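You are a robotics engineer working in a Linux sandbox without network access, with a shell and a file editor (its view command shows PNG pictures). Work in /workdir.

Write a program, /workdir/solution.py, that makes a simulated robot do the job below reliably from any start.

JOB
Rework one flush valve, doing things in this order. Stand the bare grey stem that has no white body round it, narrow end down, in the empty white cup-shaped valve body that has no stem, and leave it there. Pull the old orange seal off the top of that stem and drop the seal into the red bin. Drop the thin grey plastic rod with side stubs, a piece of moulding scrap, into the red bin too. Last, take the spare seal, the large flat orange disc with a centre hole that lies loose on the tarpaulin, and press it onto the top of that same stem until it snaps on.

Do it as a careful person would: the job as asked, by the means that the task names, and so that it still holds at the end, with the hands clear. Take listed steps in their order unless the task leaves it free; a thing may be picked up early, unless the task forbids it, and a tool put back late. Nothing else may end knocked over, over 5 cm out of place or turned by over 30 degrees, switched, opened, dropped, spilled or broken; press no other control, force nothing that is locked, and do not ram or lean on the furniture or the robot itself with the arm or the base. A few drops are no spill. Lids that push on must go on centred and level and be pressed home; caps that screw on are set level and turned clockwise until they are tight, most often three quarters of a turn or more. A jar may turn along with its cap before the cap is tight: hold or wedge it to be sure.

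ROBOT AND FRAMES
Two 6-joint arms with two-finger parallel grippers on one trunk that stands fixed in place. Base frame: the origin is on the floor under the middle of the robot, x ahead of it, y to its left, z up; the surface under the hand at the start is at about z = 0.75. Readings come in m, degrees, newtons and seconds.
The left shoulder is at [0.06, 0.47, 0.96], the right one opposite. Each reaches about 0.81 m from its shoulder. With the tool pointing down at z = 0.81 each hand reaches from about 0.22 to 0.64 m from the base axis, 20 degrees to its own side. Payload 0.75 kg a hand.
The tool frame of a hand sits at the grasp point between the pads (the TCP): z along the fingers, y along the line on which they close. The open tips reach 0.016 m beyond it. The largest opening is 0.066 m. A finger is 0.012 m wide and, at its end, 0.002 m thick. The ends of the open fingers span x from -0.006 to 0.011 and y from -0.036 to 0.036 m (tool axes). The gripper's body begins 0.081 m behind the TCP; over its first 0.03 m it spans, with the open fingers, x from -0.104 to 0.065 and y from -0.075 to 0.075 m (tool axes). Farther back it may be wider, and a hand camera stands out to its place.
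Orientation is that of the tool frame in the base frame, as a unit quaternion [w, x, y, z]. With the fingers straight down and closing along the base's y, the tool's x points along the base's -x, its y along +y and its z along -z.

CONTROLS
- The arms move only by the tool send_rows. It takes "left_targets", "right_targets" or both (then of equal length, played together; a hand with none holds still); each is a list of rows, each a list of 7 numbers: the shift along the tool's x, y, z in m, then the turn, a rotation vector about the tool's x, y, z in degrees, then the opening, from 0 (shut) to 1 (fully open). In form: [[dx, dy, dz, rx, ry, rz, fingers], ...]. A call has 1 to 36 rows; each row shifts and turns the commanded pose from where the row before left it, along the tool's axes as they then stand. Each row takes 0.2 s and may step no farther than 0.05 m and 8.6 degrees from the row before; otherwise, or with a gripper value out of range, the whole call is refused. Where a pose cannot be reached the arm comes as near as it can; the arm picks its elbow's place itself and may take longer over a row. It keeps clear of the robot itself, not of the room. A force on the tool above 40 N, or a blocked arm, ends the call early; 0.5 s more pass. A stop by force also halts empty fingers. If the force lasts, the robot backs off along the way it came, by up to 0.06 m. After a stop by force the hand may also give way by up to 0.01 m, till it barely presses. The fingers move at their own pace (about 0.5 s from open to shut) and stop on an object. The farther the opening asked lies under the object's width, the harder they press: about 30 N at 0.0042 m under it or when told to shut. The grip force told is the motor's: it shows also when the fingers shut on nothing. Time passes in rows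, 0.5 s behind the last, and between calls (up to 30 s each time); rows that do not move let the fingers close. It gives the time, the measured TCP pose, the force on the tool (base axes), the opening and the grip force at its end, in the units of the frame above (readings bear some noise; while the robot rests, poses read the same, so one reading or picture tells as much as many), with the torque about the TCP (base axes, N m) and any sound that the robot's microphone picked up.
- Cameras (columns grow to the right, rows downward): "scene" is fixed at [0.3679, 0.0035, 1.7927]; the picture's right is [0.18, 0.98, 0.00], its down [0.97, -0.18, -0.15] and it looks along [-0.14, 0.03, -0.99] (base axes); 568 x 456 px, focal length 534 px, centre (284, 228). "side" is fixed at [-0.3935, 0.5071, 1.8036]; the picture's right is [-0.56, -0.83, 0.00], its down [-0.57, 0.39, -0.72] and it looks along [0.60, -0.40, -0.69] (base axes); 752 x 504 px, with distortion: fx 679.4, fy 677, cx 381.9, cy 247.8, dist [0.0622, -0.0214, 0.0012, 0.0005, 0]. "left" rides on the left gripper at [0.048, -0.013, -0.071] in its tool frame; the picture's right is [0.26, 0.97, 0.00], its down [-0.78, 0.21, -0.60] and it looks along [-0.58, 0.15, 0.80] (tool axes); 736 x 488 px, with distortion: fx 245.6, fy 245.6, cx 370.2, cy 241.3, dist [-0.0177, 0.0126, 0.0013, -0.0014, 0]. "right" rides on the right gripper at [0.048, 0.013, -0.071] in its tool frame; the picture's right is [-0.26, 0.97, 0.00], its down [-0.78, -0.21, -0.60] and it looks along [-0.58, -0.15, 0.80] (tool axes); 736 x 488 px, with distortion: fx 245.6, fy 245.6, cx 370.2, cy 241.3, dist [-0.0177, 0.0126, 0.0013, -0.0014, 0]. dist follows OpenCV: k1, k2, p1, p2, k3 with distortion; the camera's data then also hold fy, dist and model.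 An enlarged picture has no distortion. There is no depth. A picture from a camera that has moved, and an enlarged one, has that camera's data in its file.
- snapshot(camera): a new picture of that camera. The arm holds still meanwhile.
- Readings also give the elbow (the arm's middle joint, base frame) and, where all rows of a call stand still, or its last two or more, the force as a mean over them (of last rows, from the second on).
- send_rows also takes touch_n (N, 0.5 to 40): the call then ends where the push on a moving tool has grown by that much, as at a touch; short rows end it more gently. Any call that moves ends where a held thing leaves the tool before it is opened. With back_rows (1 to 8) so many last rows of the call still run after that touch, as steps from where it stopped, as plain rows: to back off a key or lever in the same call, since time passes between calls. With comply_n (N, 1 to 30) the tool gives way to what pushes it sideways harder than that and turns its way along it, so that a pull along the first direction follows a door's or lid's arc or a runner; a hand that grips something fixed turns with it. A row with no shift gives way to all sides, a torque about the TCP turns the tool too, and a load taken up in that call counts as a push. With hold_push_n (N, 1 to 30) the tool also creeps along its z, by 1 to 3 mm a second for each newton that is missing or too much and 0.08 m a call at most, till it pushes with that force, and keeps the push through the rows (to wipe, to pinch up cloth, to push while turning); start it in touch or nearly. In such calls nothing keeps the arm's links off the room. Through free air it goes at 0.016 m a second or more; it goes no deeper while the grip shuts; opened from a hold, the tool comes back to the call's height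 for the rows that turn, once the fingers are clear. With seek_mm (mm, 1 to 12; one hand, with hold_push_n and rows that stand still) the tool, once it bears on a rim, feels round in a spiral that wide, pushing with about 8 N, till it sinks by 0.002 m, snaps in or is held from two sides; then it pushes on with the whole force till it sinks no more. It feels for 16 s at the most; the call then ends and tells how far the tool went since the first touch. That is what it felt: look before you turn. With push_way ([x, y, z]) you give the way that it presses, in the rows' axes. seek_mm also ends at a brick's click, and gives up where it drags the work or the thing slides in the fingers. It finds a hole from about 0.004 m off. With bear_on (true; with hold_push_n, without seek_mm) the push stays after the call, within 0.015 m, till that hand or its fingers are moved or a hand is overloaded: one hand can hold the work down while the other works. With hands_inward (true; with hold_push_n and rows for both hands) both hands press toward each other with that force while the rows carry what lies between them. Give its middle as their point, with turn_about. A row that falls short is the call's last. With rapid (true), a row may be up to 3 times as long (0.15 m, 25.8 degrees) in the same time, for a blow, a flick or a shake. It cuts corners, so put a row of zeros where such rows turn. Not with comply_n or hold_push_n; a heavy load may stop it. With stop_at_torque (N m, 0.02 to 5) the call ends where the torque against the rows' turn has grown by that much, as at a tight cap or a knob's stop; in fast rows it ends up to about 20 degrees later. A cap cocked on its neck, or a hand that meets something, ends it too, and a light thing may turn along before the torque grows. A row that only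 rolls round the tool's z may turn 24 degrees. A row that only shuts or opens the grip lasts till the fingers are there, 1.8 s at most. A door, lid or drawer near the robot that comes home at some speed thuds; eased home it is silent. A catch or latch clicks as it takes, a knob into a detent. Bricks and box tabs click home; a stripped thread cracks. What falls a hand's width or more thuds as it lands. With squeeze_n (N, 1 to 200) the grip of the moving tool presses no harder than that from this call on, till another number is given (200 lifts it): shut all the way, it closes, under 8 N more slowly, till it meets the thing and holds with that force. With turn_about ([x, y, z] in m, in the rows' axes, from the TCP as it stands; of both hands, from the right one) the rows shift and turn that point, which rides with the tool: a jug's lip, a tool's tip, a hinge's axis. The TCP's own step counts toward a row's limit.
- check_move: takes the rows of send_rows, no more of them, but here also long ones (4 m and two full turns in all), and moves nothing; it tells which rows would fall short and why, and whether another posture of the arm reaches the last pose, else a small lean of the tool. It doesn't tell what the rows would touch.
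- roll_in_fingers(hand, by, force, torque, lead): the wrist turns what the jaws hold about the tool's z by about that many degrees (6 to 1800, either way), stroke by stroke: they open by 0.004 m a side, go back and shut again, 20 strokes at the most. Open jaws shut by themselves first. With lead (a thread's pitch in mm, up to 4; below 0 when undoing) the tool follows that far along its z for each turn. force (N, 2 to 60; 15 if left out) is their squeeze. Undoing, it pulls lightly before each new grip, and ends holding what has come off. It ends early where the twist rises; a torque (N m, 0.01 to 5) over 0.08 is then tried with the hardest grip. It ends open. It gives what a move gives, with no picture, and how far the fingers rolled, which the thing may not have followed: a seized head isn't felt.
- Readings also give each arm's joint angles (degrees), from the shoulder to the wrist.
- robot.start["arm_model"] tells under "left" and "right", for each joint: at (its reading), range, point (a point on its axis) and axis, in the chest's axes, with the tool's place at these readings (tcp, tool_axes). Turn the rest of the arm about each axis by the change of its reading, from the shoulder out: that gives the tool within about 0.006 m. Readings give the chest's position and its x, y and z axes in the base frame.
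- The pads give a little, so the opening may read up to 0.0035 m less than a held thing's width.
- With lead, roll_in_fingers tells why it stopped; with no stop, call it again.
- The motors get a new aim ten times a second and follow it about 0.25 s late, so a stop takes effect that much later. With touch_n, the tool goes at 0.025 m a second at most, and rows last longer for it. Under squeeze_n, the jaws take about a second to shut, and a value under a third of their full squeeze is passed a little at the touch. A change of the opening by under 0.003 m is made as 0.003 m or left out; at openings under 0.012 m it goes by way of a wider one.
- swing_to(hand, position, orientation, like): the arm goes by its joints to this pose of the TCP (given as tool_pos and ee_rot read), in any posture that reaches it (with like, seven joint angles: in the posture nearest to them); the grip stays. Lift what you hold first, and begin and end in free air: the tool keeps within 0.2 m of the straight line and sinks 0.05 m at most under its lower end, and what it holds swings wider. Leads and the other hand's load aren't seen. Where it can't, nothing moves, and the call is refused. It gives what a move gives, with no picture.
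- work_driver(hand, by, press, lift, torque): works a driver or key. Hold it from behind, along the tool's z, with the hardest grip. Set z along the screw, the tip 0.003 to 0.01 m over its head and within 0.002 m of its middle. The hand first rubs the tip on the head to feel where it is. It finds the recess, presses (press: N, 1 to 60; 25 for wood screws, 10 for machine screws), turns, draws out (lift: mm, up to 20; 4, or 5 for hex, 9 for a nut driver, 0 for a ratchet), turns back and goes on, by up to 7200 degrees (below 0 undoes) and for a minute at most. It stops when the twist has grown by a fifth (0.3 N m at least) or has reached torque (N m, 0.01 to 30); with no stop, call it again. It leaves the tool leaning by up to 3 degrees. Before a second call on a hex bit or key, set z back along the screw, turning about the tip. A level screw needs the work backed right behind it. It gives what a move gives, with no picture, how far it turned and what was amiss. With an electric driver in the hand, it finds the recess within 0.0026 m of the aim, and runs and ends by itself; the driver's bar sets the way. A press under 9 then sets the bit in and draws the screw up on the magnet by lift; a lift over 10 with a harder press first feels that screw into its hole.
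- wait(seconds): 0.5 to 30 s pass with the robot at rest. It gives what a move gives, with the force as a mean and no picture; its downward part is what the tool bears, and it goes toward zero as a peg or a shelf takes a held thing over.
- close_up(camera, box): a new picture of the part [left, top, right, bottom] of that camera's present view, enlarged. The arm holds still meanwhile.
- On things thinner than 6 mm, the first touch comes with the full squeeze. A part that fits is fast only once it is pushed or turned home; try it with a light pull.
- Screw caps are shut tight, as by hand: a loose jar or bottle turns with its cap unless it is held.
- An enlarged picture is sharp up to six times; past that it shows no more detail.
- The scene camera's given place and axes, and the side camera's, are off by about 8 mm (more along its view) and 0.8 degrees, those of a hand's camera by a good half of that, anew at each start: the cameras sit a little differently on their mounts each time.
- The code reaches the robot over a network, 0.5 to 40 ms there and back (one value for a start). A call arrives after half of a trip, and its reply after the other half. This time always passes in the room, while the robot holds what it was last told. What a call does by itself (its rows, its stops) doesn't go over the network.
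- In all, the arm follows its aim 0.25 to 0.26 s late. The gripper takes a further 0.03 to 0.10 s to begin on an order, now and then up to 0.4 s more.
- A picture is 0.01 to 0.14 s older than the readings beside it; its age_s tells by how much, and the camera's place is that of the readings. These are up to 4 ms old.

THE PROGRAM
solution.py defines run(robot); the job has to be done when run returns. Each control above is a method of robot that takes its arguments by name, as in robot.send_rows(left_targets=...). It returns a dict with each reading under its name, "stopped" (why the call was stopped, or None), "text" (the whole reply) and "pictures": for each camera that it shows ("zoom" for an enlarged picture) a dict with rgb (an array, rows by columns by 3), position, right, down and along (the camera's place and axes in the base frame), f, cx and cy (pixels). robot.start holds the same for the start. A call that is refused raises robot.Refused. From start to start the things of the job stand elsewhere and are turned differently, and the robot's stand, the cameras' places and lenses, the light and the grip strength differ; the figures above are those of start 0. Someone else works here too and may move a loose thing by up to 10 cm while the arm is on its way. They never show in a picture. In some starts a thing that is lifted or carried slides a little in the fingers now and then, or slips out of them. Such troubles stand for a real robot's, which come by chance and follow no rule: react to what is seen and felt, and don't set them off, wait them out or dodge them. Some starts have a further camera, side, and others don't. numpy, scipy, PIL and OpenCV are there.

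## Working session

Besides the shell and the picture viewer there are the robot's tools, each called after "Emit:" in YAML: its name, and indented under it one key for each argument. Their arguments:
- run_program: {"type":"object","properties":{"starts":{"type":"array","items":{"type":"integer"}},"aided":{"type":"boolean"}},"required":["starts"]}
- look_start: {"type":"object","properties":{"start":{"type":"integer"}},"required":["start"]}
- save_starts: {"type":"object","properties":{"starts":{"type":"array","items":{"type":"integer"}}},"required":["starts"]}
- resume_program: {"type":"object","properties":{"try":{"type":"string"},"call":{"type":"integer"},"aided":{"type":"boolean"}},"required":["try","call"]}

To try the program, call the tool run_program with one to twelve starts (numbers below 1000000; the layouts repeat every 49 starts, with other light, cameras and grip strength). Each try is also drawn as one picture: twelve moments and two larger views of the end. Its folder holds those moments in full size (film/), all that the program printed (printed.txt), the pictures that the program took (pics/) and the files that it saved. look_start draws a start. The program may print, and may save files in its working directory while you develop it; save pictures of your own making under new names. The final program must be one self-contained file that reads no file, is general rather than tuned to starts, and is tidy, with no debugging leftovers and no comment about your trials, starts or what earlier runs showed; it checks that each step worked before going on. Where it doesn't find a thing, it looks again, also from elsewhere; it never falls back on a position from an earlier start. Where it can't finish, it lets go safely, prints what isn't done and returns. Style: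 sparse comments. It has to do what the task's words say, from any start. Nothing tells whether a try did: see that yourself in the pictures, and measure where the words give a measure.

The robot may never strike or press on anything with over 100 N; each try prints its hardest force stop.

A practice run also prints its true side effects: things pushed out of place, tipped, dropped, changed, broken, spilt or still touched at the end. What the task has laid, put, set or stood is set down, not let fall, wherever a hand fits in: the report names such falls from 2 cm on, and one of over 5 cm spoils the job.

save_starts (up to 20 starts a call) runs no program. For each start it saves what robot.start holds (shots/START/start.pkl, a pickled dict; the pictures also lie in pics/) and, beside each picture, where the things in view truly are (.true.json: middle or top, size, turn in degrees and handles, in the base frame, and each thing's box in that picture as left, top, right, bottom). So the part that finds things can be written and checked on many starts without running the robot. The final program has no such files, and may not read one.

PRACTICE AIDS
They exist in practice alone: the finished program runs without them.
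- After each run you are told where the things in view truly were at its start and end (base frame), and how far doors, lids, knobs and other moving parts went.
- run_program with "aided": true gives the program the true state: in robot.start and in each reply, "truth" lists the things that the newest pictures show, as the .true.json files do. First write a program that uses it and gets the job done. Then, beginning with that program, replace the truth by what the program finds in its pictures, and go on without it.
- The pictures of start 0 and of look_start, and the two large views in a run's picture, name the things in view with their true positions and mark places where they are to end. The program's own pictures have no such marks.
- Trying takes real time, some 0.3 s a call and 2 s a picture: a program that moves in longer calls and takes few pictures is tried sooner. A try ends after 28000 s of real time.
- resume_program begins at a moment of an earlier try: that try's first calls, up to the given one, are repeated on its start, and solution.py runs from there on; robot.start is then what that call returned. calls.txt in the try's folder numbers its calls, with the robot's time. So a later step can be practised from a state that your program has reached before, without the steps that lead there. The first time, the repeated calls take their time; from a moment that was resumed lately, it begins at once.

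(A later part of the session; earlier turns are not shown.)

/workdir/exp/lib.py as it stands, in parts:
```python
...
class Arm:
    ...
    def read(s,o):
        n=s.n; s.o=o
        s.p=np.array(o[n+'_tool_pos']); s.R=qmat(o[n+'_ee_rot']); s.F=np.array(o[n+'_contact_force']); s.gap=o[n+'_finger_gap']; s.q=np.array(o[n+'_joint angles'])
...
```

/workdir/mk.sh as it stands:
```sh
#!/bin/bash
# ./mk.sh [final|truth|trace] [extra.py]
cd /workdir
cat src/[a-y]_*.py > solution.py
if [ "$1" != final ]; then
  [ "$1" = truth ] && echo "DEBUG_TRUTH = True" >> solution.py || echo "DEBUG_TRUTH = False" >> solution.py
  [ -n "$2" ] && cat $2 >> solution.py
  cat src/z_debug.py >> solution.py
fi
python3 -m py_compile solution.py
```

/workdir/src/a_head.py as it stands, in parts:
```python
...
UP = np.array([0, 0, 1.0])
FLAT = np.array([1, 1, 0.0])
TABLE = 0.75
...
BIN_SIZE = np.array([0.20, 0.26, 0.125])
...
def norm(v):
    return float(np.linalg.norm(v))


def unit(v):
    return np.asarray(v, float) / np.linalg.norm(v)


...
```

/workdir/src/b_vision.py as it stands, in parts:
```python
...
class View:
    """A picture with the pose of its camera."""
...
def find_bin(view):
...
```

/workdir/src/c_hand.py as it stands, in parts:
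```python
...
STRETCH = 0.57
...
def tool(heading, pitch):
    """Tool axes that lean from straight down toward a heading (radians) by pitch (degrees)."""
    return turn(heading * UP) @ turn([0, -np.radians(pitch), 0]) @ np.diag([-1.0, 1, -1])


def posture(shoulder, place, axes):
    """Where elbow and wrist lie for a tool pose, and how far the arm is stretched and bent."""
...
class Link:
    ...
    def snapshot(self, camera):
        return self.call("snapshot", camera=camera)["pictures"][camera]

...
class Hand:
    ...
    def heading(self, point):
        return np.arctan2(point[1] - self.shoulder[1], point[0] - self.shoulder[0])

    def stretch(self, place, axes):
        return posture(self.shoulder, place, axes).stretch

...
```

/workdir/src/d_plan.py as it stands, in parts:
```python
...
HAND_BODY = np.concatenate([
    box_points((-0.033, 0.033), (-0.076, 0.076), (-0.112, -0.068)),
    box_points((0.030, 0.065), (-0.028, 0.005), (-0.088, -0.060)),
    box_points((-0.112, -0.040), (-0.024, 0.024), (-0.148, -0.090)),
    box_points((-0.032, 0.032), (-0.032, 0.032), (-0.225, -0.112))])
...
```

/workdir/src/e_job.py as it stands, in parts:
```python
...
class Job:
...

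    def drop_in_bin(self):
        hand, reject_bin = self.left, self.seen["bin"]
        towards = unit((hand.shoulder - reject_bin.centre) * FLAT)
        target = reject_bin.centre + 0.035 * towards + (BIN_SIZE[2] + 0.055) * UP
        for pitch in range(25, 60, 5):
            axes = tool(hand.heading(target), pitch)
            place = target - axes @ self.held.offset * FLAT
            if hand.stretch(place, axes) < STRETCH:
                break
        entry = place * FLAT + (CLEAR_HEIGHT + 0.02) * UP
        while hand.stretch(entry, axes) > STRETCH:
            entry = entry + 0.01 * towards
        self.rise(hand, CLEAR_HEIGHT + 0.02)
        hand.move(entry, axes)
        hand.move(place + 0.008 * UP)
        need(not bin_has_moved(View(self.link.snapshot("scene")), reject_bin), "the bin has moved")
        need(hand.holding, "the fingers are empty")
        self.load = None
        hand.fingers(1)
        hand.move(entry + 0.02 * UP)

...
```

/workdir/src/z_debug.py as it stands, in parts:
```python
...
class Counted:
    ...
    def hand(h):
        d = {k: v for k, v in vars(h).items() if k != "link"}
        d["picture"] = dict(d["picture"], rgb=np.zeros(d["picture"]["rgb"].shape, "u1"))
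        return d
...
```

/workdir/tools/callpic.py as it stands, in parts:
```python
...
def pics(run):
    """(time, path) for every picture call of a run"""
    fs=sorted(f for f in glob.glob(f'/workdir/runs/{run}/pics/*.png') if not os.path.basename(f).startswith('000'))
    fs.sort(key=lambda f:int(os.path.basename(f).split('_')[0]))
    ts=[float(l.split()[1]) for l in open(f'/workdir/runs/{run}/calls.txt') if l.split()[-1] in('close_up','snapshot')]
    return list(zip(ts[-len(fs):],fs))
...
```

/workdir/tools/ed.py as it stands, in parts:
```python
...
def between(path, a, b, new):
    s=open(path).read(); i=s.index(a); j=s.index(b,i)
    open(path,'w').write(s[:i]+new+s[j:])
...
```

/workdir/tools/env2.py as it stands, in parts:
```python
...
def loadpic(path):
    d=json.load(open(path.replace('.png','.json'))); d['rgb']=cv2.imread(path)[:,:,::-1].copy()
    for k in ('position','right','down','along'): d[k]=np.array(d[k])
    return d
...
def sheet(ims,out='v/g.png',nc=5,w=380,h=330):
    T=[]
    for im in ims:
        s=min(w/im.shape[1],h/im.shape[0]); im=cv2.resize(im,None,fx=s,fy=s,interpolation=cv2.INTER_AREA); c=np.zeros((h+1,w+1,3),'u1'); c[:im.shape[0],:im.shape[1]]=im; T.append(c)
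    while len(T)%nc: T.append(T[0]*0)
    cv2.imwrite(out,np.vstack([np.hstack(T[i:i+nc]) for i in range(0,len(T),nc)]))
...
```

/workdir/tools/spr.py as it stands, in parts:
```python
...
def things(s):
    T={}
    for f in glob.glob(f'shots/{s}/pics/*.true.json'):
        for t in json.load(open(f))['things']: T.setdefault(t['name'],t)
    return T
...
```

View /workdir/runs/065_start1205/film.png

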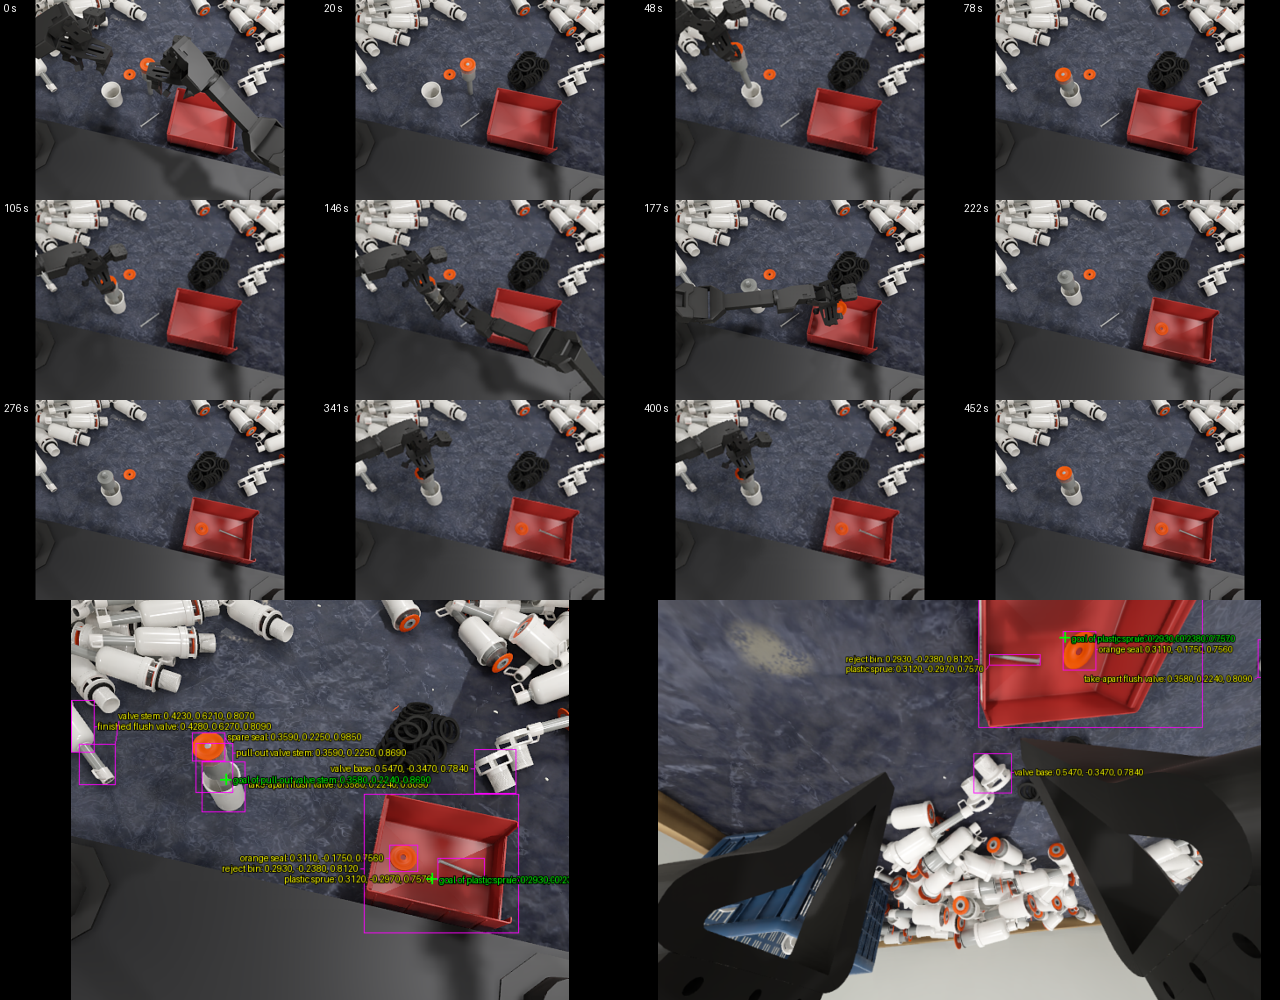

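```bash
cd /workdir && sed -n 79,110p runs/065_start1205/trace.txt | grep -v nudge | sed 's/  */ /g' | cut -c1-150 | head -16; sed -n 200,212p runs/065_start1205/calls.txt; python3 - <<'E'
from tools.env2 import *
from tools.callpic import *
P=[(t,p) for t,p in pics('065_start1205') if 70<t<280 and 'zoom' not in p]
ims=[]
for t,p in P:
    v=View(loadpic(p)); b=find_bin(v); print(t,os.path.basename(p), b and (b.centre,b.yaw,b.fit))
    im=cv2.imread(p); cv2.putText(im,str(t),(5,30),0,1,(0,255,0),2); ims.append(im)
sheet(ims[:6],nc=3,w=500,h=410)
E
```

```text
 149.7 TEXT call 182 heard: pop
 152.6 L track [0.324 0.2037 1.0176] err [-0.2 -0.4 0.8] off [ 0.9 -0.5 10.4] F [-0.4 -0.1 -9.6]
 156.2 R ease [0.3025 0.2078 0.9334] F [1.1 3.3 5.8]
 157.8 R fingers 1 0.0659 [0.3018 0.2061 0.921 ] F [0.2 1.1 3.1]
 167.0 R swing [ 0.2031 -0.0726 1.0818] [70.2, -5.8, 0.0, 96.9, 0.1, 61.0, -0.3]
== pull_seal done at call 201, 170 s
 178.7 TEXT call 205 heard: thud
 178.7 L fingers 1 0.0657 [ 0.3238 -0.1386 0.9362] F [0.8 0.6 3.5]
== bin_seal done at call 208, 184 s
 186.4 L locate FLANGE [0.3309 0.2012 0.9619] d [3.5 1.1 0.3] n [ 2.6 -2.4] fit 0.93
 186.4 L locate CUP [0.3329 0.1998 0.8682] d [ 1.9 -1.5 0.4] n [0. 0.] fit 0.41
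 187.7 L locate FLANGE [0.3306 0.2012 0.9619] d [-0.3 -0. 0.1] n [ 0.1 -0.2] fit 0.88
 192.4 L track [0.3264 0.205 1.0117] err [ 0.5 -1. 0.3] off [ 1.6 0.4 -20.1] F [ 1.5 -1.4 7.2]
 192.4 L locate FLANGE [0.3283 0.2023 0.9617] d [-2.3 1.1 -0.3] n [-0.2 0.3] fit 0.86
 194.1 L track [0.327 0.2034 0.9888] err [-0.2 -0.5 -0.6] off [ 1.1 1.3 -20.1] F [ 1.9 -2.1 7.2]
 194.1 L locate FLANGE [0.3276 0.2028 0.9617] d [-0.6 0.5 0.1] n [ 0.1 -0. ] fit 0.80
200 167.0 s swing_to
201 169.9 s send_rows
202 174.4 s send_rows
203 177.1 s send_rows
204 177.2 s snapshot
205 178.7 s send_rows
206 180.4 s send_rows
207 183.7 s send_rows
208 183.7 s snapshot
209 186.4 s send_rows
210 186.5 s close_up
211 186.6 s close_up
212 187.7 s send_rows
78.2 098_scene.png (array([ 0.335 , -0.1679,  0.75  ]), np.float64(0.02142964047836313), np.float64(0.9722222222222222))
78.2 099_scene.png (array([ 0.335 , -0.1679,  0.75  ]), np.float64(0.021483363261977896), np.float64(0.9722222222222222))
177.2 231_scene.png (array([ 0.3337, -0.1694,  0.75  ]), np.float64(0.024993954092807007), np.float64(0.7638888888888888))
183.7 235_scene.png (array([ 0.3122, -0.238 ,  0.75  ]), np.float64(0.01897943369259588), np.float64(0.9861111111111112))
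222.2 291_scene.png (array([ 0.3122, -0.2377,  0.75  ]), np.float64(0.02353903208852448), np.float64(0.9861111111111112))
222.2 292_scene.png (array([ 0.3126, -0.2383,  0.75  ]), np.float64(0.01888817387611391), np.float64(0.9722222222222222))
268.4 338_scene.png (array([ 0.3107, -0.2396,  0.75  ]), np.float64(3.159267997034881), np.float64(0.75))
275.4 342_scene.png (array([ 0.3124, -0.2382,  0.75  ]), np.float64(0.02008658313077708), np.float64(0.9722222222222222))
276.3 343_scene.png (array([ 0.3125, -0.2382,  0.75  ]), np.float64(0.02021512936335552), np.float64(0.9722222222222222))
```

View /workdir/v/g.png

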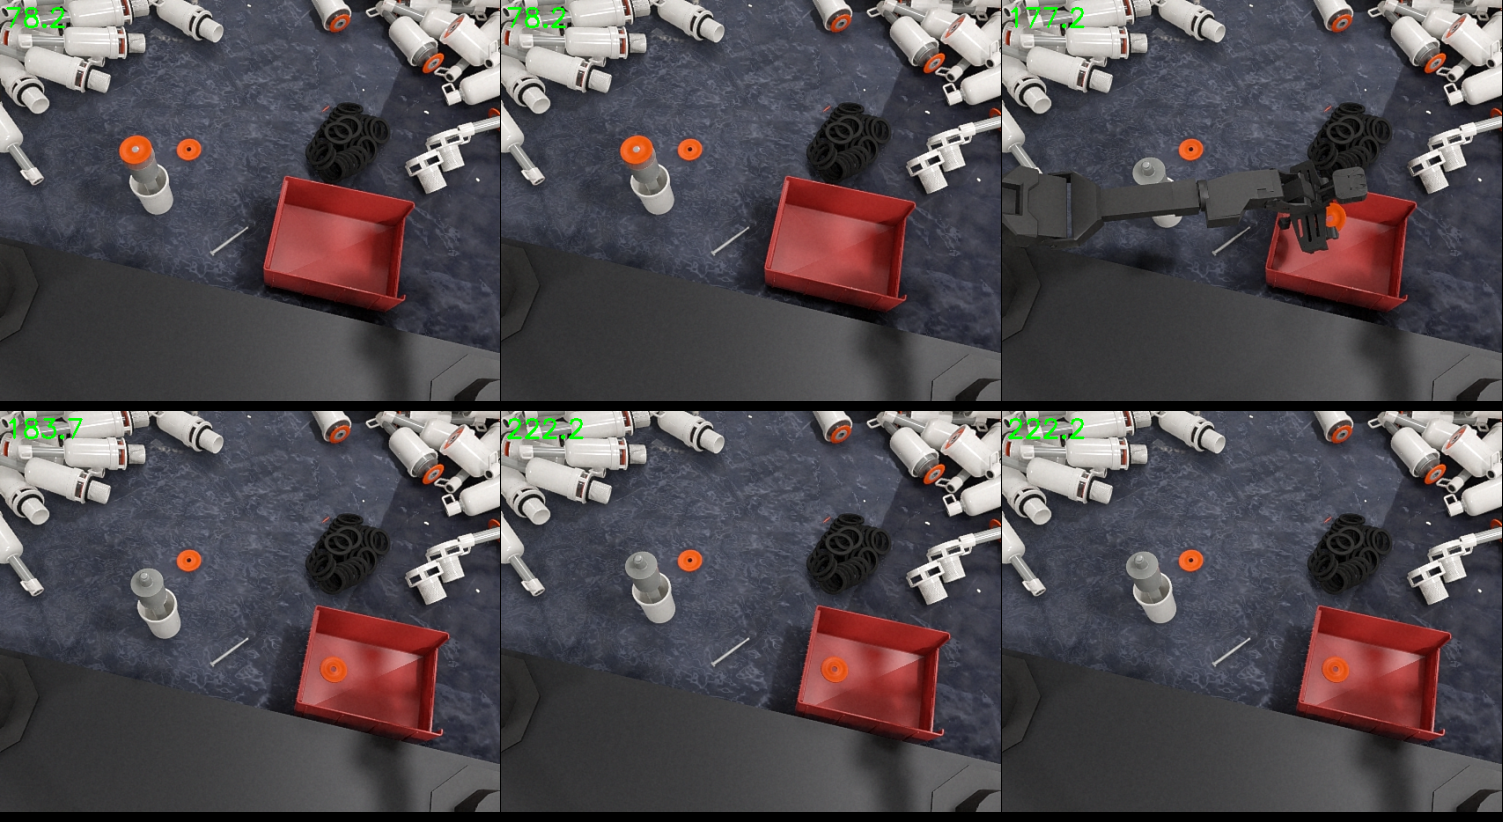

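```bash
cd /workdir && cat > solution.py <<'E'
import numpy as np
from scipy.spatial.transform import Rotation
def run(robot):
    def show(tag, r):
        s = robot.snapshot(camera="scene")
        T = {t["name"]: t["centre"] for t in s.get("truth") or []}
        print(tag, r and (r["time"], r["left_tool_pos"], r["left_contact_force"], r["right_tool_pos"], [l for l in r["text"].splitlines() if l.startswith("heard")]), "bin", T.get("reject bin"), "seal", T.get("orange seal"))
    show("before", None)
    r = robot.send_rows(left_targets=[[0, 0, 0, 0, 0, 0, 1]] * 4)
    show("opened", r)
    robot.snapshot(camera="left"); robot.snapshot(camera="right")
    def go(d, n):
        w, x, y, z = r["left_ee_rot"]
        v = Rotation.from_quat([x, y, z, w]).inv().apply(np.array(d) / n)
        return robot.send_rows(left_targets=[[*map(float, v), 0, 0, 0, 1]] * n)
    for k in range(3):
        r = go([-0.005, 0.015, 0.05], 2); show("up", r)
    for k in range(4):
        r = go([0, 0.1, 0.012], 3); show("away", r)
E
```

```text
(no output)
```

Emit:
resume_program:
  try: "065_start1205"
  call: 204
  aided: true

```text
start 1205: the program ran to its end; ended at 186 s after 19 calls; force stops 0; side effects: none; picture: runs/066_start1205/film.png
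truly, at the start (base frame, m): pull-out valve stem middle [0.43, 0.08, 0.869], turned -90.0 degrees; take-apart flush valve middle [0.35, 0.22, 0.809], turned -90.0 degrees; orange seal middle [0.43, 0.08, 0.985], turned -90.0 degrees; reject bin middle [0.32, -0.17, 0.812], turned 0.0 degrees; plastic sprue middle [0.301, 0.049, 0.753], turned -39.0 degrees; rubber washer middle [0.527, -0.113, 0.79], turned 25.0 degrees; rubber washer middle [0.507, -0.136, 0.778], turned 122.0 degrees; rubber washer middle [0.538, -0.104, 0.789], turned 144.0 degrees; rubber washer middle [0.514, -0.142, 0.778], turned 87.0 degrees; rubber washer middle [0.521, -0.152, 0.779], turned 82.0 degrees; rubber washer middle [0.527, -0.16, 0.779], turned -179.0 degrees; rubber washer middle [0.536, -0.173, 0.778], turned -121.0 degrees; rubber washer middle [0.589, -0.134, 0.806], turned -51.0 degrees; rubber washer middle [0.562, -0.139, 0.774], turned -118.0 degrees; rubber washer middle [0.548, -0.183, 0.776], turned -64.0 degrees; spare seal middle [0.5, 0.2, 0.752], turned -90.0 degrees
truly, at the end (base frame, m): pull-out valve stem middle [0.325, 0.201, 0.869], turned -84.0 degrees; take-apart flush valve middle [0.325, 0.2, 0.809], turned -95.0 degrees; orange seal middle [0.324, -0.145, 0.756], turned -105.0 degrees; reject bin middle [0.32, -0.17, 0.813], turned 0.0 degrees; plastic sprue middle [0.301, 0.049, 0.753], turned -39.0 degrees; spare seal middle [0.5, 0.2, 0.752], turned -90.0 degrees; valve base middle [0.547, -0.347, 0.784], turned 131.0 degrees
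truly, parts that move: valve stem slides from 0 (shut) to -32 (open) mm: 1.5 at the start, 1.5 to 1.5 on the way, 1.5 at the end
before None bin [0.32, -0.17, 0.812] seal [0.32, -0.136, 0.936]
opened (178.7, [0.3239, -0.1385, 0.936], [4.5, -9.3, 5.0], [0.3061, -0.4329, 1.1426], []) bin [0.32, -0.17, 0.813] seal [0.324, -0.145, 0.756]
up (179.7, [0.3188, -0.1263, 0.964], [8.7, -20.0, -1.1], [0.3061, -0.4329, 1.1427], []) bin [0.32, -0.17, 0.813] seal [0.324, -0.145, 0.756]
up (180.6, [0.3129, -0.1092, 1.0097], [-1.9, 1.2, -8.7], [0.3062, -0.4329, 1.1427], []) bin [0.32, -0.17, 0.813] seal [0.324, -0.145, 0.756]
up (181.6, [0.3074, -0.0938, 1.0612], [-2.1, 1.6, -9.6], [0.3062, -0.4329, 1.1428], []) bin [0.32, -0.17, 0.813] seal [0.324, -0.145, 0.756]
away (182.7, [0.3077, 0.0053, 1.0827], [8.2, -16.3, 7.6], [0.3063, -0.4329, 1.1428], []) bin [0.32, -0.17, 0.813] seal [0.324, -0.145, 0.756]
away (183.8, [0.3097, 0.1063, 1.0986], [8.1, -11.1, 4.6], [0.3063, -0.4329, 1.1428], []) bin [0.32, -0.17, 0.813] seal [0.324, -0.145, 0.756]
away (185.0, [0.3094, 0.2073, 1.1126], [9.2, -7.4, 6.0], [0.3063, -0.4329, 1.1429], []) bin [0.32, -0.17, 0.813] seal [0.324, -0.145, 0.756]
away (186.1, [0.3105, 0.3097, 1.1256], [8.4, -3.7, 5.5], [0.3063, -0.4329, 1.1429], []) bin [0.32, -0.17, 0.813] seal [0.324, -0.145, 0.756]
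```

```bash
cd /workdir && cat > solution.py <<'E'
def run(robot):
    robot.snapshot(camera="scene")
E
ls runs/065_start1205/film; ls runs/065_start1205/pics | sed -n '/^23[0-6]/p'
```

```text
00_0s.png
01_20s.png
02_48s.png
03_78s.png
04_105s.png
05_146s.png
06_177s.png
07_222s.png
08_276s.png
09_341s.png
10_400s.png
11_452s.png
231_scene.json
231_scene.png
235_scene.json
235_scene.png
```

Emit:
resume_program:
  try: "065_start1205"
  call: 206

```text
start 1205: the program ran to its end; ended at 180 s after 1 calls; force stops 0; side effects: reject bin was pushed out of place; picture: runs/067_start1205/film.png
truly, at the start (base frame, m): pull-out valve stem middle [0.43, 0.08, 0.869], turned -90.0 degrees; take-apart flush valve middle [0.35, 0.22, 0.809], turned -90.0 degrees; orange seal middle [0.43, 0.08, 0.985], turned -90.0 degrees; reject bin middle [0.32, -0.17, 0.812], turned 0.0 degrees; plastic sprue middle [0.301, 0.049, 0.753], turned -39.0 degrees; rubber washer middle [0.527, -0.113, 0.79], turned 25.0 degrees; rubber washer middle [0.507, -0.136, 0.778], turned 122.0 degrees; rubber washer middle [0.538, -0.104, 0.789], turned 144.0 degrees; rubber washer middle [0.514, -0.142, 0.778], turned 87.0 degrees; rubber washer middle [0.521, -0.152, 0.779], turned 82.0 degrees; rubber washer middle [0.527, -0.16, 0.779], turned -179.0 degrees; rubber washer middle [0.536, -0.173, 0.778], turned -121.0 degrees; rubber washer middle [0.589, -0.134, 0.806], turned -51.0 degrees; rubber washer middle [0.562, -0.139, 0.774], turned -118.0 degrees; rubber washer middle [0.548, -0.183, 0.776], turned -64.0 degrees; spare seal middle [0.5, 0.2, 0.752], turned -90.0 degrees
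truly, at the end (base frame, m): pull-out valve stem middle [0.325, 0.201, 0.869], turned -84.0 degrees; take-apart flush valve middle [0.325, 0.2, 0.809], turned -95.0 degrees; orange seal middle [0.311, -0.175, 0.756], turned -107.0 degrees; reject bin middle [0.293, -0.238, 0.813], turned 0.0 degrees; plastic sprue middle [0.301, 0.049, 0.753], turned -39.0 degrees; rubber washer middle [0.507, -0.136, 0.778], turned 122.0 degrees; rubber washer middle [0.527, -0.113, 0.79], turned 25.0 degrees; rubber washer middle [0.514, -0.142, 0.778], turned 87.0 degrees; rubber washer middle [0.538, -0.104, 0.789], turned 144.0 degrees; rubber washer middle [0.521, -0.152, 0.779], turned 82.0 degrees; rubber washer middle [0.527, -0.16, 0.779], turned -179.0 degrees; rubber washer middle [0.536, -0.173, 0.778], turned -121.0 degrees; rubber washer middle [0.589, -0.134, 0.806], turned -51.0 degrees; rubber washer middle [0.548, -0.183, 0.776], turned -64.0 degrees; rubber washer middle [0.562, -0.139, 0.774], turned -118.0 degrees; rubber washer middle [0.562, -0.101, 0.753], turned -99.0 degrees
```

Emit:
resume_program:
  try: "065_start1205"
  call: 205

```text
start 1205: the program ran to its end; ended at 179 s after 1 calls; force stops 0; side effects: reject bin was pushed out of place; picture: runs/068_start1205/film.png
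truly, at the start (base frame, m): pull-out valve stem middle [0.43, 0.08, 0.869], turned -90.0 degrees; take-apart flush valve middle [0.35, 0.22, 0.809], turned -90.0 degrees; orange seal middle [0.43, 0.08, 0.985], turned -90.0 degrees; reject bin middle [0.32, -0.17, 0.812], turned 0.0 degrees; plastic sprue middle [0.301, 0.049, 0.753], turned -39.0 degrees; rubber washer middle [0.527, -0.113, 0.79], turned 25.0 degrees; rubber washer middle [0.507, -0.136, 0.778], turned 122.0 degrees; rubber washer middle [0.538, -0.104, 0.789], turned 144.0 degrees; rubber washer middle [0.514, -0.142, 0.778], turned 87.0 degrees; rubber washer middle [0.521, -0.152, 0.779], turned 82.0 degrees; rubber washer middle [0.527, -0.16, 0.779], turned -179.0 degrees; rubber washer middle [0.536, -0.173, 0.778], turned -121.0 degrees; rubber washer middle [0.589, -0.134, 0.806], turned -51.0 degrees; rubber washer middle [0.562, -0.139, 0.774], turned -118.0 degrees; rubber washer middle [0.548, -0.183, 0.776], turned -64.0 degrees; spare seal middle [0.5, 0.2, 0.752], turned -90.0 degrees
truly, at the end (base frame, m): pull-out valve stem middle [0.325, 0.201, 0.869], turned -84.0 degrees; take-apart flush valve middle [0.325, 0.2, 0.809], turned -95.0 degrees; orange seal middle [0.311, -0.175, 0.756], turned -107.0 degrees; reject bin middle [0.293, -0.238, 0.813], turned 0.0 degrees; plastic sprue middle [0.301, 0.049, 0.753], turned -39.0 degrees; rubber washer middle [0.507, -0.136, 0.778], turned 122.0 degrees; rubber washer middle [0.514, -0.142, 0.778], turned 87.0 degrees; rubber washer middle [0.527, -0.113, 0.79], turned 25.0 degrees; rubber washer middle [0.521, -0.152, 0.779], turned 82.0 degrees; rubber washer middle [0.527, -0.16, 0.779], turned -179.0 degrees; rubber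 washer middle [0.538, -0.104, 0.789], turned 144.0 degrees; rubber washer middle [0.536, -0.173, 0.778], turned -121.0 degrees; rubber washer middle [0.548, -0.183, 0.776], turned -64.0 degrees; rubber washer middle [0.562, -0.139, 0.774], turned -118.0 degrees; rubber washer middle [0.589, -0.134, 0.806], turned -51.0 degrees; rubber washer middle [0.577, -0.15, 0.771], turned -98.0 degrees
```

```bash
cd /workdir; ls runs/067_start1205/film runs/068_start1205/film
```

```text
runs/067_start1205/film:
00_177s.png
01_177s.png
02_177s.png
03_180s.png
04_180s.png
05_180s.png
06_180s.png
07_180s.png
08_180s.png
09_180s.png
10_180s.png
11_180s.png

runs/068_start1205/film:
00_177s.png
01_177s.png
02_177s.png
03_179s.png
04_179s.png
05_179s.png
06_179s.png
07_179s.png
08_179s.png
09_179s.png
10_179s.png
11_179s.png
```

```bash
cd /workdir && cat > solution.py <<'E'
def run(robot):
    r = robot.send_rows(left_targets=[[0, 0, 0, 0, 0, 0, 0]] * 8)
    print(r["time"], r["left_tool_pos"], r["left_finger_gap"], [l for l in r["text"].splitlines() if l.startswith("heard")])
    robot.snapshot(camera="scene")
E
```

```text
(no output)
```

Emit:
resume_program:
  try: "065_start1205"
  call: 204

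```text
start 1205: the program ran to its end; ended at 179 s after 2 calls; force stops 0; side effects: open valve seal is still touched; picture: runs/069_start1205/film.png
truly, at the start (base frame, m): pull-out valve stem middle [0.43, 0.08, 0.869], turned -90.0 degrees; take-apart flush valve middle [0.35, 0.22, 0.809], turned -90.0 degrees; orange seal middle [0.43, 0.08, 0.985], turned -90.0 degrees; reject bin middle [0.32, -0.17, 0.812], turned 0.0 degrees; plastic sprue middle [0.301, 0.049, 0.753], turned -39.0 degrees; rubber washer middle [0.527, -0.113, 0.79], turned 25.0 degrees; rubber washer middle [0.507, -0.136, 0.778], turned 122.0 degrees; rubber washer middle [0.538, -0.104, 0.789], turned 144.0 degrees; rubber washer middle [0.514, -0.142, 0.778], turned 87.0 degrees; rubber washer middle [0.521, -0.152, 0.779], turned 82.0 degrees; rubber washer middle [0.527, -0.16, 0.779], turned -179.0 degrees; rubber washer middle [0.536, -0.173, 0.778], turned -121.0 degrees; rubber washer middle [0.589, -0.134, 0.806], turned -51.0 degrees; rubber washer middle [0.562, -0.139, 0.774], turned -118.0 degrees; rubber washer middle [0.548, -0.183, 0.776], turned -64.0 degrees; spare seal middle [0.5, 0.2, 0.752], turned -90.0 degrees
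truly, at the end (base frame, m): pull-out valve stem middle [0.325, 0.201, 0.869], turned -84.0 degrees; take-apart flush valve middle [0.325, 0.2, 0.809], turned -95.0 degrees; orange seal middle [0.32, -0.136, 0.936], turned -109.0 degrees; reject bin middle [0.32, -0.17, 0.812], turned 0.0 degrees; plastic sprue middle [0.301, 0.049, 0.753], turned -39.0 degrees; rubber washer middle [0.507, -0.136, 0.778], turned 122.0 degrees; rubber washer middle [0.514, -0.142, 0.778], turned 87.0 degrees; rubber washer middle [0.527, -0.113, 0.79], turned 25.0 degrees; rubber washer middle [0.521, -0.152, 0.779], turned 82.0 degrees; rubber washer middle [0.527, -0.16, 0.779], turned -179.0 degrees; rubber washer middle [0.538, -0.104, 0.789], turned 144.0 degrees; rubber washer middle [0.536, -0.173, 0.778], turned -121.0 degrees; rubber washer middle [0.548, -0.183, 0.776], turned -64.0 degrees; rubber washer middle [0.562, -0.139, 0.774], turned -118.0 degrees; rubber washer middle [0.589, -0.134, 0.806], turned -51.0 degrees; rubber washer middle [0.577, -0.15, 0.771], turned -98.0 degrees
179.3 [0.3237, -0.137, 0.9355] 0.0538 []
```

```bash
cd /workdir && cat > solution.py <<'E'
def run(robot):
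    for rows in ([[0, 0, 0, 0, 0, 0, 0]] * 2, [[0, 0, 0, 0, 0, 0, 1]] * 4, [[0, 0, 0, 0, 0, 0, 1]] * 4):
        r = robot.send_rows(left_targets=rows)
        print(r["time"], r["left_tool_pos"], r["left_finger_gap"], [l for l in r["text"].splitlines() if l.startswith("heard")])
E
```

```text
(no output)
```

Emit:
resume_program:
  try: "065_start1205"
  call: 204

```text
start 1205: the program ran to its end; ended at 181 s after 3 calls; force stops 0; side effects: none; picture: runs/070_start1205/film.png
truly, at the start (base frame, m): pull-out valve stem middle [0.43, 0.08, 0.869], turned -90.0 degrees; take-apart flush valve middle [0.35, 0.22, 0.809], turned -90.0 degrees; orange seal middle [0.43, 0.08, 0.985], turned -90.0 degrees; reject bin middle [0.32, -0.17, 0.812], turned 0.0 degrees; plastic sprue middle [0.301, 0.049, 0.753], turned -39.0 degrees; rubber washer middle [0.527, -0.113, 0.79], turned 25.0 degrees; rubber washer middle [0.507, -0.136, 0.778], turned 122.0 degrees; rubber washer middle [0.538, -0.104, 0.789], turned 144.0 degrees; rubber washer middle [0.514, -0.142, 0.778], turned 87.0 degrees; rubber washer middle [0.521, -0.152, 0.779], turned 82.0 degrees; rubber washer middle [0.527, -0.16, 0.779], turned -179.0 degrees; rubber washer middle [0.536, -0.173, 0.778], turned -121.0 degrees; rubber washer middle [0.589, -0.134, 0.806], turned -51.0 degrees; rubber washer middle [0.562, -0.139, 0.774], turned -118.0 degrees; rubber washer middle [0.548, -0.183, 0.776], turned -64.0 degrees; spare seal middle [0.5, 0.2, 0.752], turned -90.0 degrees
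truly, at the end (base frame, m): pull-out valve stem middle [0.325, 0.201, 0.869], turned -84.0 degrees; take-apart flush valve middle [0.325, 0.2, 0.809], turned -95.0 degrees; orange seal middle [0.324, -0.145, 0.756], turned -106.0 degrees; reject bin middle [0.32, -0.17, 0.813], turned 0.0 degrees; plastic sprue middle [0.301, 0.049, 0.753], turned -39.0 degrees; rubber washer middle [0.507, -0.136, 0.778], turned 122.0 degrees; rubber washer middle [0.514, -0.142, 0.778], turned 87.0 degrees; rubber washer middle [0.527, -0.113, 0.79], turned 25.0 degrees; rubber washer middle [0.521, -0.152, 0.779], turned 82.0 degrees; rubber washer middle [0.527, -0.16, 0.779], turned -179.0 degrees; rubber washer middle [0.538, -0.104, 0.789], turned 144.0 degrees; rubber washer middle [0.536, -0.173, 0.778], turned -121.0 degrees; rubber washer middle [0.548, -0.183, 0.776], turned -64.0 degrees; rubber washer middle [0.562, -0.139, 0.774], turned -118.0 degrees; rubber washer middle [0.589, -0.134, 0.806], turned -51.0 degrees; rubber washer middle [0.577, -0.15, 0.771], turned -98.0 degrees
178.1 [0.3236, -0.1367, 0.9353] 0.0538 []
179.6 [0.3239, -0.1388, 0.936] 0.0657 []
180.9 [0.3238, -0.1387, 0.9356] 0.0657 []
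```

```bash
cd /workdir && cat > solution.py <<'E'
def run(robot):
    r = robot.send_rows(left_targets=[[0, 0, 0, 0, 0, 0, 1.0]] * 4)
    print(r["time"], r["left_tool_pos"], r["left_finger_gap"], [l for l in r["text"].splitlines() if "heard" in l])
E
```

```text
(no output)
```

Emit:
resume_program:
  try: "065_start1205"
  call: 204

```text
start 1205: the program ran to its end; ended at 179 s after 1 calls; force stops 0; side effects: reject bin was pushed out of place; picture: runs/071_start1205/film.png
truly, at the start (base frame, m): pull-out valve stem middle [0.43, 0.08, 0.869], turned -90.0 degrees; take-apart flush valve middle [0.35, 0.22, 0.809], turned -90.0 degrees; orange seal middle [0.43, 0.08, 0.985], turned -90.0 degrees; reject bin middle [0.32, -0.17, 0.812], turned 0.0 degrees; plastic sprue middle [0.301, 0.049, 0.753], turned -39.0 degrees; rubber washer middle [0.527, -0.113, 0.79], turned 25.0 degrees; rubber washer middle [0.507, -0.136, 0.778], turned 122.0 degrees; rubber washer middle [0.538, -0.104, 0.789], turned 144.0 degrees; rubber washer middle [0.514, -0.142, 0.778], turned 87.0 degrees; rubber washer middle [0.521, -0.152, 0.779], turned 82.0 degrees; rubber washer middle [0.527, -0.16, 0.779], turned -179.0 degrees; rubber washer middle [0.536, -0.173, 0.778], turned -121.0 degrees; rubber washer middle [0.589, -0.134, 0.806], turned -51.0 degrees; rubber washer middle [0.562, -0.139, 0.774], turned -118.0 degrees; rubber washer middle [0.548, -0.183, 0.776], turned -64.0 degrees; spare seal middle [0.5, 0.2, 0.752], turned -90.0 degrees
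truly, at the end (base frame, m): pull-out valve stem middle [0.325, 0.201, 0.869], turned -84.0 degrees; take-apart flush valve middle [0.325, 0.2, 0.809], turned -95.0 degrees; orange seal middle [0.312, -0.174, 0.756], turned -104.0 degrees; reject bin middle [0.293, -0.238, 0.813], turned -1.0 degrees; plastic sprue middle [0.301, 0.049, 0.753], turned -39.0 degrees; rubber washer middle [0.507, -0.136, 0.778], turned 122.0 degrees; rubber washer middle [0.514, -0.142, 0.778], turned 87.0 degrees; rubber washer middle [0.527, -0.113, 0.79], turned 25.0 degrees; rubber washer middle [0.521, -0.152, 0.779], turned 82.0 degrees; rubber washer middle [0.527, -0.16, 0.779], turned -179.0 degrees; rubber washer middle [0.538, -0.104, 0.789], turned 144.0 degrees; rubber washer middle [0.536, -0.173, 0.778], turned -121.0 degrees; rubber washer middle [0.548, -0.183, 0.776], turned -64.0 degrees; rubber washer middle [0.562, -0.139, 0.774], turned -118.0 degrees; rubber washer middle [0.589, -0.134, 0.806], turned -51.0 degrees; rubber washer middle [0.577, -0.15, 0.771], turned -98.0 degrees
178.7 [0.3238, -0.1386, 0.9364] 0.0657 ['heard: thud']
```

```bash
cd /workdir && ./mk.sh trace && python3 - <<'E'
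import glob,re,numpy as np
n=0
for f in sorted(glob.glob('runs/*/trace.txt')):
    s=open(f).read()
    b=[np.array(list(map(float,m.split()))) for m in re.findall(r'glance bin\[([^\]]*)\]',s)]
    if 'bin_seal done' in s and len(b)>=2 and 'pull_seal done' in s:
        n+=1
        d=np.linalg.norm(b[-1]-b[0])*1e3
        seg=s[s.index('pull_seal done'):s.index('bin_seal done')]
        if d>2.5 or 'thud' not in seg: print(f.split('/')[1],round(d,1),'thud' in seg)
print(n)
E
```

```text
030_start981 3.6 True
030_start983 0.2 False
042_start1074 0.7 False
042_start1077 12.0 False
043_start1083 0.3 False
045_start1133 0.0 False
048_start1134 0.6 False
064_start1182 0.2 False
064_start1192 0.1 False
065_start1202 0.7 False
065_start1205 73.4 True
065_start1206 0.9 False
065_start1207 0.0 False
57
```

```bash
cd /workdir && python3 - <<'E'
from tools.env2 import *
from tools.callpic import *
# bin place before / after every drop, from the program's own scene pictures
import re
for run in sorted(os.listdir('runs')):
    f=f'runs/{run}/trace.txt'
    if not os.path.exists(f) or run[:3] not in ('030','042','043','045','048','064','065'): continue
    s=open(f).read()
    if 'prepare done' not in s: continue
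    P=[(t,p) for t,p in pics(run) if p.endswith('_scene.png')]
    if len(P)<3: continue
    B=[]
    for t,p in (P[2:3]+P[-1:]):
        b=find_bin(View(loadpic(p)))
        if b and b.fit>.85: B.append((t,b.centre))
    if len(B)==2 and norm(B[0][1]-B[1][1])>.002: print(run,B[0][0],B[1][0],np.round((B[1][1]-B[0][1])[:2]*1e3,1))
E
grep "glance bin" runs/042_start1077/trace.txt
```

```text
065_start1205 19.9 276.3 [-22.6 -70.2]
  71.7 L glance bin[ 0.3249 -0.1679  0.75  ]
 212.7 L glance bin[ 0.3249 -0.1679  0.75  ]
 246.6 L glance bin[ 0.3248 -0.1679  0.75  ]
 280.1 L glance bin[ 0.3184 -0.1764  0.75  ]
 311.5 L glance bin[ 0.3162 -0.1683  0.75  ]
 348.6 L glance bin[ 0.3326 -0.1811  0.75  ]
 386.4 L glance bin[ 0.3136 -0.1785  0.75  ]
 428.8 L glance bin[ 0.315  -0.1747  0.75  ]
```

```bash
cd /workdir && python3 - <<'E'
from tools.ed import *
between(J,'''        target = reject_bin.centre + 0.035 * towards''','''            if hand.stretch(place, axes) < STRETCH:
                break
        entry = place * FLAT + (CLEAR''','''        target = reject_bin.centre + 0.035 * towards + BIN_SIZE[2] * UP
        over_rim = 0.06 if self.load == "sprue" else 0.028
        for pitch in range(25, 60, 5):
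            axes = tool(hand.heading(target), pitch)
            place = target - axes @ self.held.offset * FLAT + (over_rim - (HAND_BODY @ axes[2]).min()) * UP
''')
sub(J,'''    def drop_in_bin(self):
''','''    def drop_in_bin(self):
        """Let go as low as the gripper's body can stay above the rim."""
''')
E
python3 - <<'E'
from tools.st import *
j=job('065_start1205','pull_seal'); hand=j.left
seen=set()
for s in range(49):
    T=things(s); b=np.r_[T['reject bin']['centre'][:2],TABLE]; v=np.r_[T['take-apart flush valve']['centre'][:2],.868]
    if tuple(b.round(2)) in seen: continue
    seen.add(tuple(b.round(2)))
    towards = unit((hand.shoulder - b) * FLAT); out=[]
    for over in (.028,.06):
        target = b + 0.035 * towards + BIN_SIZE[2] * UP
        for pitch in range(25, 60, 5):
            axes = tool(hand.heading(target), pitch)
            place = target + (over - (HAND_BODY @ axes[2]).min()) * UP
            if hand.stretch(place, axes) < STRETCH: break
        arm=posture(hand.shoulder,place,axes)
        # forearm height over a valve anywhere under it
        pts=np.r_[np.linspace(arm.wrist,arm.elbow,20)]; r=np.linalg.norm((pts-hand.shoulder)*FLAT,axis=1)
        out.append(f'pitch {pitch} z {place[2]:.3f} stretch {arm.stretch:.3f} bend {arm.bend:.0f} forearm z over valve {pts[r<.5][:,2].min():.3f}')
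    print(b[:2],*out,sep=' | ')
E
for r in runs/065_*; do grep -A1 -h "TEXT.*thud" $r/trace.txt | grep "fingers 1" | sed 's/.*\[\(.*\)\] F.*/\1/' | awk '{printf "%s ",$3}'; done
```

```text
[ 0.32 -0.12] | pitch 25 z 0.876 stretch 0.534 bend 47 forearm z over valve 1.067 | pitch 25 z 0.908 stretch 0.541 bend 52 forearm z over valve 1.097
[ 0.32 -0.17] | pitch 30 z 0.884 stretch 0.564 bend 48 forearm z over valve 1.070 | pitch 35 z 0.923 stretch 0.556 bend 45 forearm z over valve 1.096
[ 0.42 -0.17] | pitch 45 z 0.907 stretch 0.565 bend 33 forearm z over valve 1.062 | pitch 50 z 0.946 stretch 0.558 bend 29 forearm z over valve 1.084
[ 0.37 -0.12] | pitch 25 z 0.876 stretch 0.556 bend 51 forearm z over valve 1.072 | pitch 25 z 0.908 stretch 0.562 bend 56 forearm z over valve 1.099
[ 0.37 -0.22] | pitch 55 z 0.922 stretch 0.563 bend 21 forearm z over valve 1.052 | pitch 55 z 0.954 stretch 0.568 bend 25 forearm z over valve 1.079
[ 0.37 -0.17] | pitch 35 z 0.891 stretch 0.569 bend 44 forearm z over valve 1.067 | pitch 40 z 0.931 stretch 0.561 bend 40 forearm z over valve 1.094
0.9368 0.9405 0.9435 0.9369 0.9622 0.9348 0.9414 0.9434 0.9371 0.9364 0.9362 0.9329 0.9378 0.966 0.9405 0.9361 0.937 0.9342 
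```

```bash
cd /workdir && for r in runs/064_* runs/065_*; do echo -n "${r#runs/}: landings $(awk '/== bin_sprue/{f=1} f' $r/trace.txt | awk '/vantage/{g=1} g' | grep -c ' bear ') stem-tries $(awk '/== stand_stem/{exit} 1' $r/trace.txt | grep -c ' bear ') slides $(awk '/== stand_stem/{f=1} /== slide_home/{exit} f' $r/trace.txt | grep -c 'L bear ') | "; awk '/== stand_stem/{exit} 1' $r/trace.txt | grep ' bear ' | head -1 | sed 's/.*at //; s/ free.*//' | tr -s ' '; done
```

```text
064_start1182: landings 3 stem-tries 6 slides 2 | [ 3.6 -3. 10.7]
064_start1183: landings 4 stem-tries 1 slides 2 | [ 2. -1.8 -0. ]
064_start1186: landings 2 stem-tries 1 slides 2 | [ 1.6 -0.6 0. ]
064_start1187: landings 1 stem-tries 1 slides 2 | [ 1.8 -1.3 -0.4]
064_start1188: landings 1 stem-tries 1 slides 0 | [ 1.5 -1.6 1.7]
064_start1190: landings 1 stem-tries 1 slides 2 | [ 1.5 -0.2 -0.3]
064_start1192: landings 8 stem-tries 1 slides 2 | [ 2.9 -2. 0.3]
064_start1193: landings 1 stem-tries 1 slides 0 | [ 1.9 -0.6 1.4]
064_start1194: landings 1 stem-tries 1 slides 2 | [ 1.6 -1.4 -0.1]
064_start1199: landings 3 stem-tries 2 slides 2 | [ 1.3 -0.2 8.7]
064_start1203: landings 2 stem-tries 2 slides 2 | [ 0.4 -1.5 10. ]
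064_start1210: landings 2 stem-tries 1 slides 2 | [ 2.1 -1.2 -0.7]
065_start1196: landings 6 stem-tries 1 slides 0 | [ 1.5 -1.4 0.2]
065_start1197: landings 12 stem-tries 1 slides 2 | [ 0.8 -0.4 -0. ]
065_start1198: landings 3 stem-tries 1 slides 2 | [ 1.6 -0.8 -0.2]
065_start1200: landings 16 stem-tries 1 slides 2 | [ 1.9 -1.9 -0.4]
065_start1202: landings 7 stem-tries 1 slides 2 | [ 0.7 0.2 -0.6]
065_start1204: landings 5 stem-tries 1 slides 2 | [ 1.5 -2.5 -0.6]
065_start1205: landings 10 stem-tries 1 slides 2 | [ 1.6 -1.3 0.3]
065_start1206: landings 2 stem-tries 1 slides 2 | [ 3.5 -2.6 1. ]
065_start1207: landings 9 stem-tries 1 slides 2 | [ 2.6 -1.9 -0.8]
065_start1208: landings 7 stem-tries 1 slides 2 | [ 1.8 -2.3 0.2]
065_start1209: landings 2 stem-tries 1 slides 2 | [ 1.9 -2.2 -0.5]
065_start1211: landings 1 stem-tries 2 slides 2 | [ 2.5 -1.4 11.1]
```

```bash
cd /workdir && for s in 1200 1197; do echo == $s; awk '/== bin_sprue/{f=1} f' runs/065_start$s/trace.txt | grep "grasp" | sed 's/  */ /g' | cut -c1-120;  awk '/== bin_sprue/{f=1} f' runs/065_start$s/trace.txt | awk '/vantage/{g=1} g' | awk '
/ bear /{s=$0; sub(/.*at /,"",s); sub(/ off.*/,"",s); printf "%s | before %s | bear %s", $1, peg, s; after=1; next}
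/ peg /{p=$0; sub(/ *peg /,"",p); if(after){printf " | after %s", p; after=0; nl=1} else peg=p; next}
/sunk/{printf " sunk"; after=0; nl=1}
/snap/{printf " SNAP"}
/ ease /{ if(nl||after){printf "\n"; nl=0; after=0} }' | tr -s ' ' | cut -c1-150; done
```

```text
== 1200
 342.8 L grasp clear 0.017 cost 0.46 gap 0.066 z [-0.0275 -0.1714 -0.9848] y [ 0.9873 -0.1587 0. ] entry [-25. 43.3 272.
417.0 | before [ 0.6 0.5 -7.1] | bear [ 1.3 -2. -0.7] free 6.8 F [10.8 -7. 17.1] | after [ 0.1 0.7 -3.2]
431.9 | before [-0.4 -0.2 -7.2] | bear [ 0.8 -0.9 -0.1] free 4 F [ 9.4 -5.6 11.6] | after [-0. 0.6 -3.2]
453.8 | before [ 0.2 -0.5 -6.8] | bear [ 1.1 -0.5 -0.1] free 4 F [ 5.5 -3.5 11.9] | after [-1.3 -0.5 -3.2]
461.0 | before [ 0. -0.5 -7.3] | bear [ 0.2 -1.3 0. ] free 4 F [ 8.5 -5.3 10.3] | after [-0.5 1.1 -3.2]
475.2 | before [-0.3 -0.3 -7.2] | bear [ 2.4 -0.7 0.2] free 4 F [ 9.8 -4.6 12.7] | after [-1.5 -0.7 -3.2]
493.1 | before [ 1.3 -1.2 -5.4] | bear [ 1.3 -0.3 -0.1] free 4 F [12.5 -5.7 11.3] | after [-0.2 -0.5 -3.2]
503.0 | before [ 1.1 -0. -7.1] | bear [ 2.4 -1.6 0.3] free 4 F [ 8.7 -3.9 11.6] | after [-1.5 1. -3.2]
511.4 | before [ 1. -0.3 -7.7] | bear [ 2.1 -0.2 -0.3] free 4 F [11.8 -6.9 13. ] | after [-0.7 -0.7 -3.2]
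520.6 | before [ 0.8 0.3 -7.7] | bear [ 1.2 -1. 0.1] free 4 F [ 5.7 -1.7 10.5] | after [ 0.1 0.1 -3.2]
529.1 | before [-0.1 0. -7.4] | bear [ 2.1 -1.3 0. ] free 4 F [12.8 -6.8 11.2] | after [-1.1 0.8 -3.2]
539.6 | before [ 1.6 -0.3 -7.7] | bear [ 1.6 -1.6 0. ] free 4 F [11.8 -5.7 13.8] | after [-0.9 0.2 -3.2]
549.5 | before [ 0.7 -0.5 -7.1] | bear [ 2.1 -1.3 -0.1] free 4 F [ 6.3 -4.2 10.7] | after [-0.3 0.7 -3.2]
568.8 | before [ 1.6 -0.4 -7.8] | bear [-0.6 1.2 0.3] free 4 F [ 4.9 -4.1 10.9] | after [ 0.5 -0.1 -3.2]
586.7 | before [-0.2 -0.4 -6.5] | bear [ 1.8 -0.6 -0.4] free 4 F [12.4 -7.6 13.3] | after [ 0.4 -0.4 -3.2]
608.9 | before [-1.7 1. -9.9] | bear [ 0.7 -1.3 0.2] free 4 F [ 5.6 -3.2 12.8] | after [-1. 1. -3.2]
630.5 | before [-0.8 -0.6 -6.8] | bear [ 0. -0.2 -3. ] free 4 F [ 3.3 -1. 11.8] sunk sunk SNAP
== 1197
 319.9 L grasp clear 0.029 cost 0.00 gap 0.066 z [ 0. 0. -1.] y [0.4546 0.8907 0. ] entry [ 0. 0. 274.]
383.3 | before [ 0.1 0.6 -7.3] | bear [ 1.2 -0.2 -1.9] free 4 F [ 1.5 -1.7 14.1] | after [ 0.4 0.6 -3.2]
399.5 | before [ 1.2 0.5 -6.7] | bear [ 0.8 -0.1 -0. ] free 4 F [-5.2 4.3 11.5] | after [-0.5 -0.4 -3.2]
411.4 | before [-0.5 -0.4 -6.4] | bear [0.8 0. 0.3] free 4 F [ 9.8 -6.9 11.2] | after [-1.1 -0.2 -3.2]
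420.5 | before [-0.5 0. -7.3] | bear [ 2. -1.3 -0. ] free 4 F [ 9. -4.8 12.1] | after [-1.5 1.4 -3.2]
431.6 | before [ 0.3 -0.5 -7.8] | bear [ 0.3 -0.7 -0.5] free 4 F [ 7.8 -3.7 12.1] | after [ 0.7 0. -3.2]
438.5 | before [ 1. 0. -7.4] | bear [ 2.6 -1.2 0.3] free 4 F [ 8.6 -6.8 13.3] | after [-2.1 1. -3.2]
451.1 | before [ 1.2 -0.1 -7.5] | bear [ 0.2 -0.7 -0.1] free 4 F [ 8.7 -4.4 10.8] | after [ 0. 0. -3.2]
459.4 | before [ 0.9 -0.8 -7.3] | bear [ 2.4 -1.3 0.1] free 4 F [ 3.9 -5. 13.1] | after [-0.4 0.1 -3.2]
467.0 | before [ 0.9 -1.8 -7.3] | bear [ 0.3 -1.3 0.1] free 4 F [ 5.1 -3.6 12.6] | after [-0.1 0.7 -3.2]
481.8 | before [-0.3 0.1 -5.7] | bear [ 1.5 -0.3 0.1] free 4 F [10.2 -7.6 12. ] | after [-1.2 -0.2 -3.2]
489.4 | before [ 0.8 -0.7 -6.2] | bear [ 2.3 -2.9 -0.2] free 4 F [ 6.6 -6.1 12.4] | after [-0.6 1.5 -3.2]
508.4 | before [ 0.3 -1.6 -7.5] | bear [ 0.7 -1.4 -3.3] free 6.3 F [ 4.4 -2.9 15.8] sunk sunk SNAP
```

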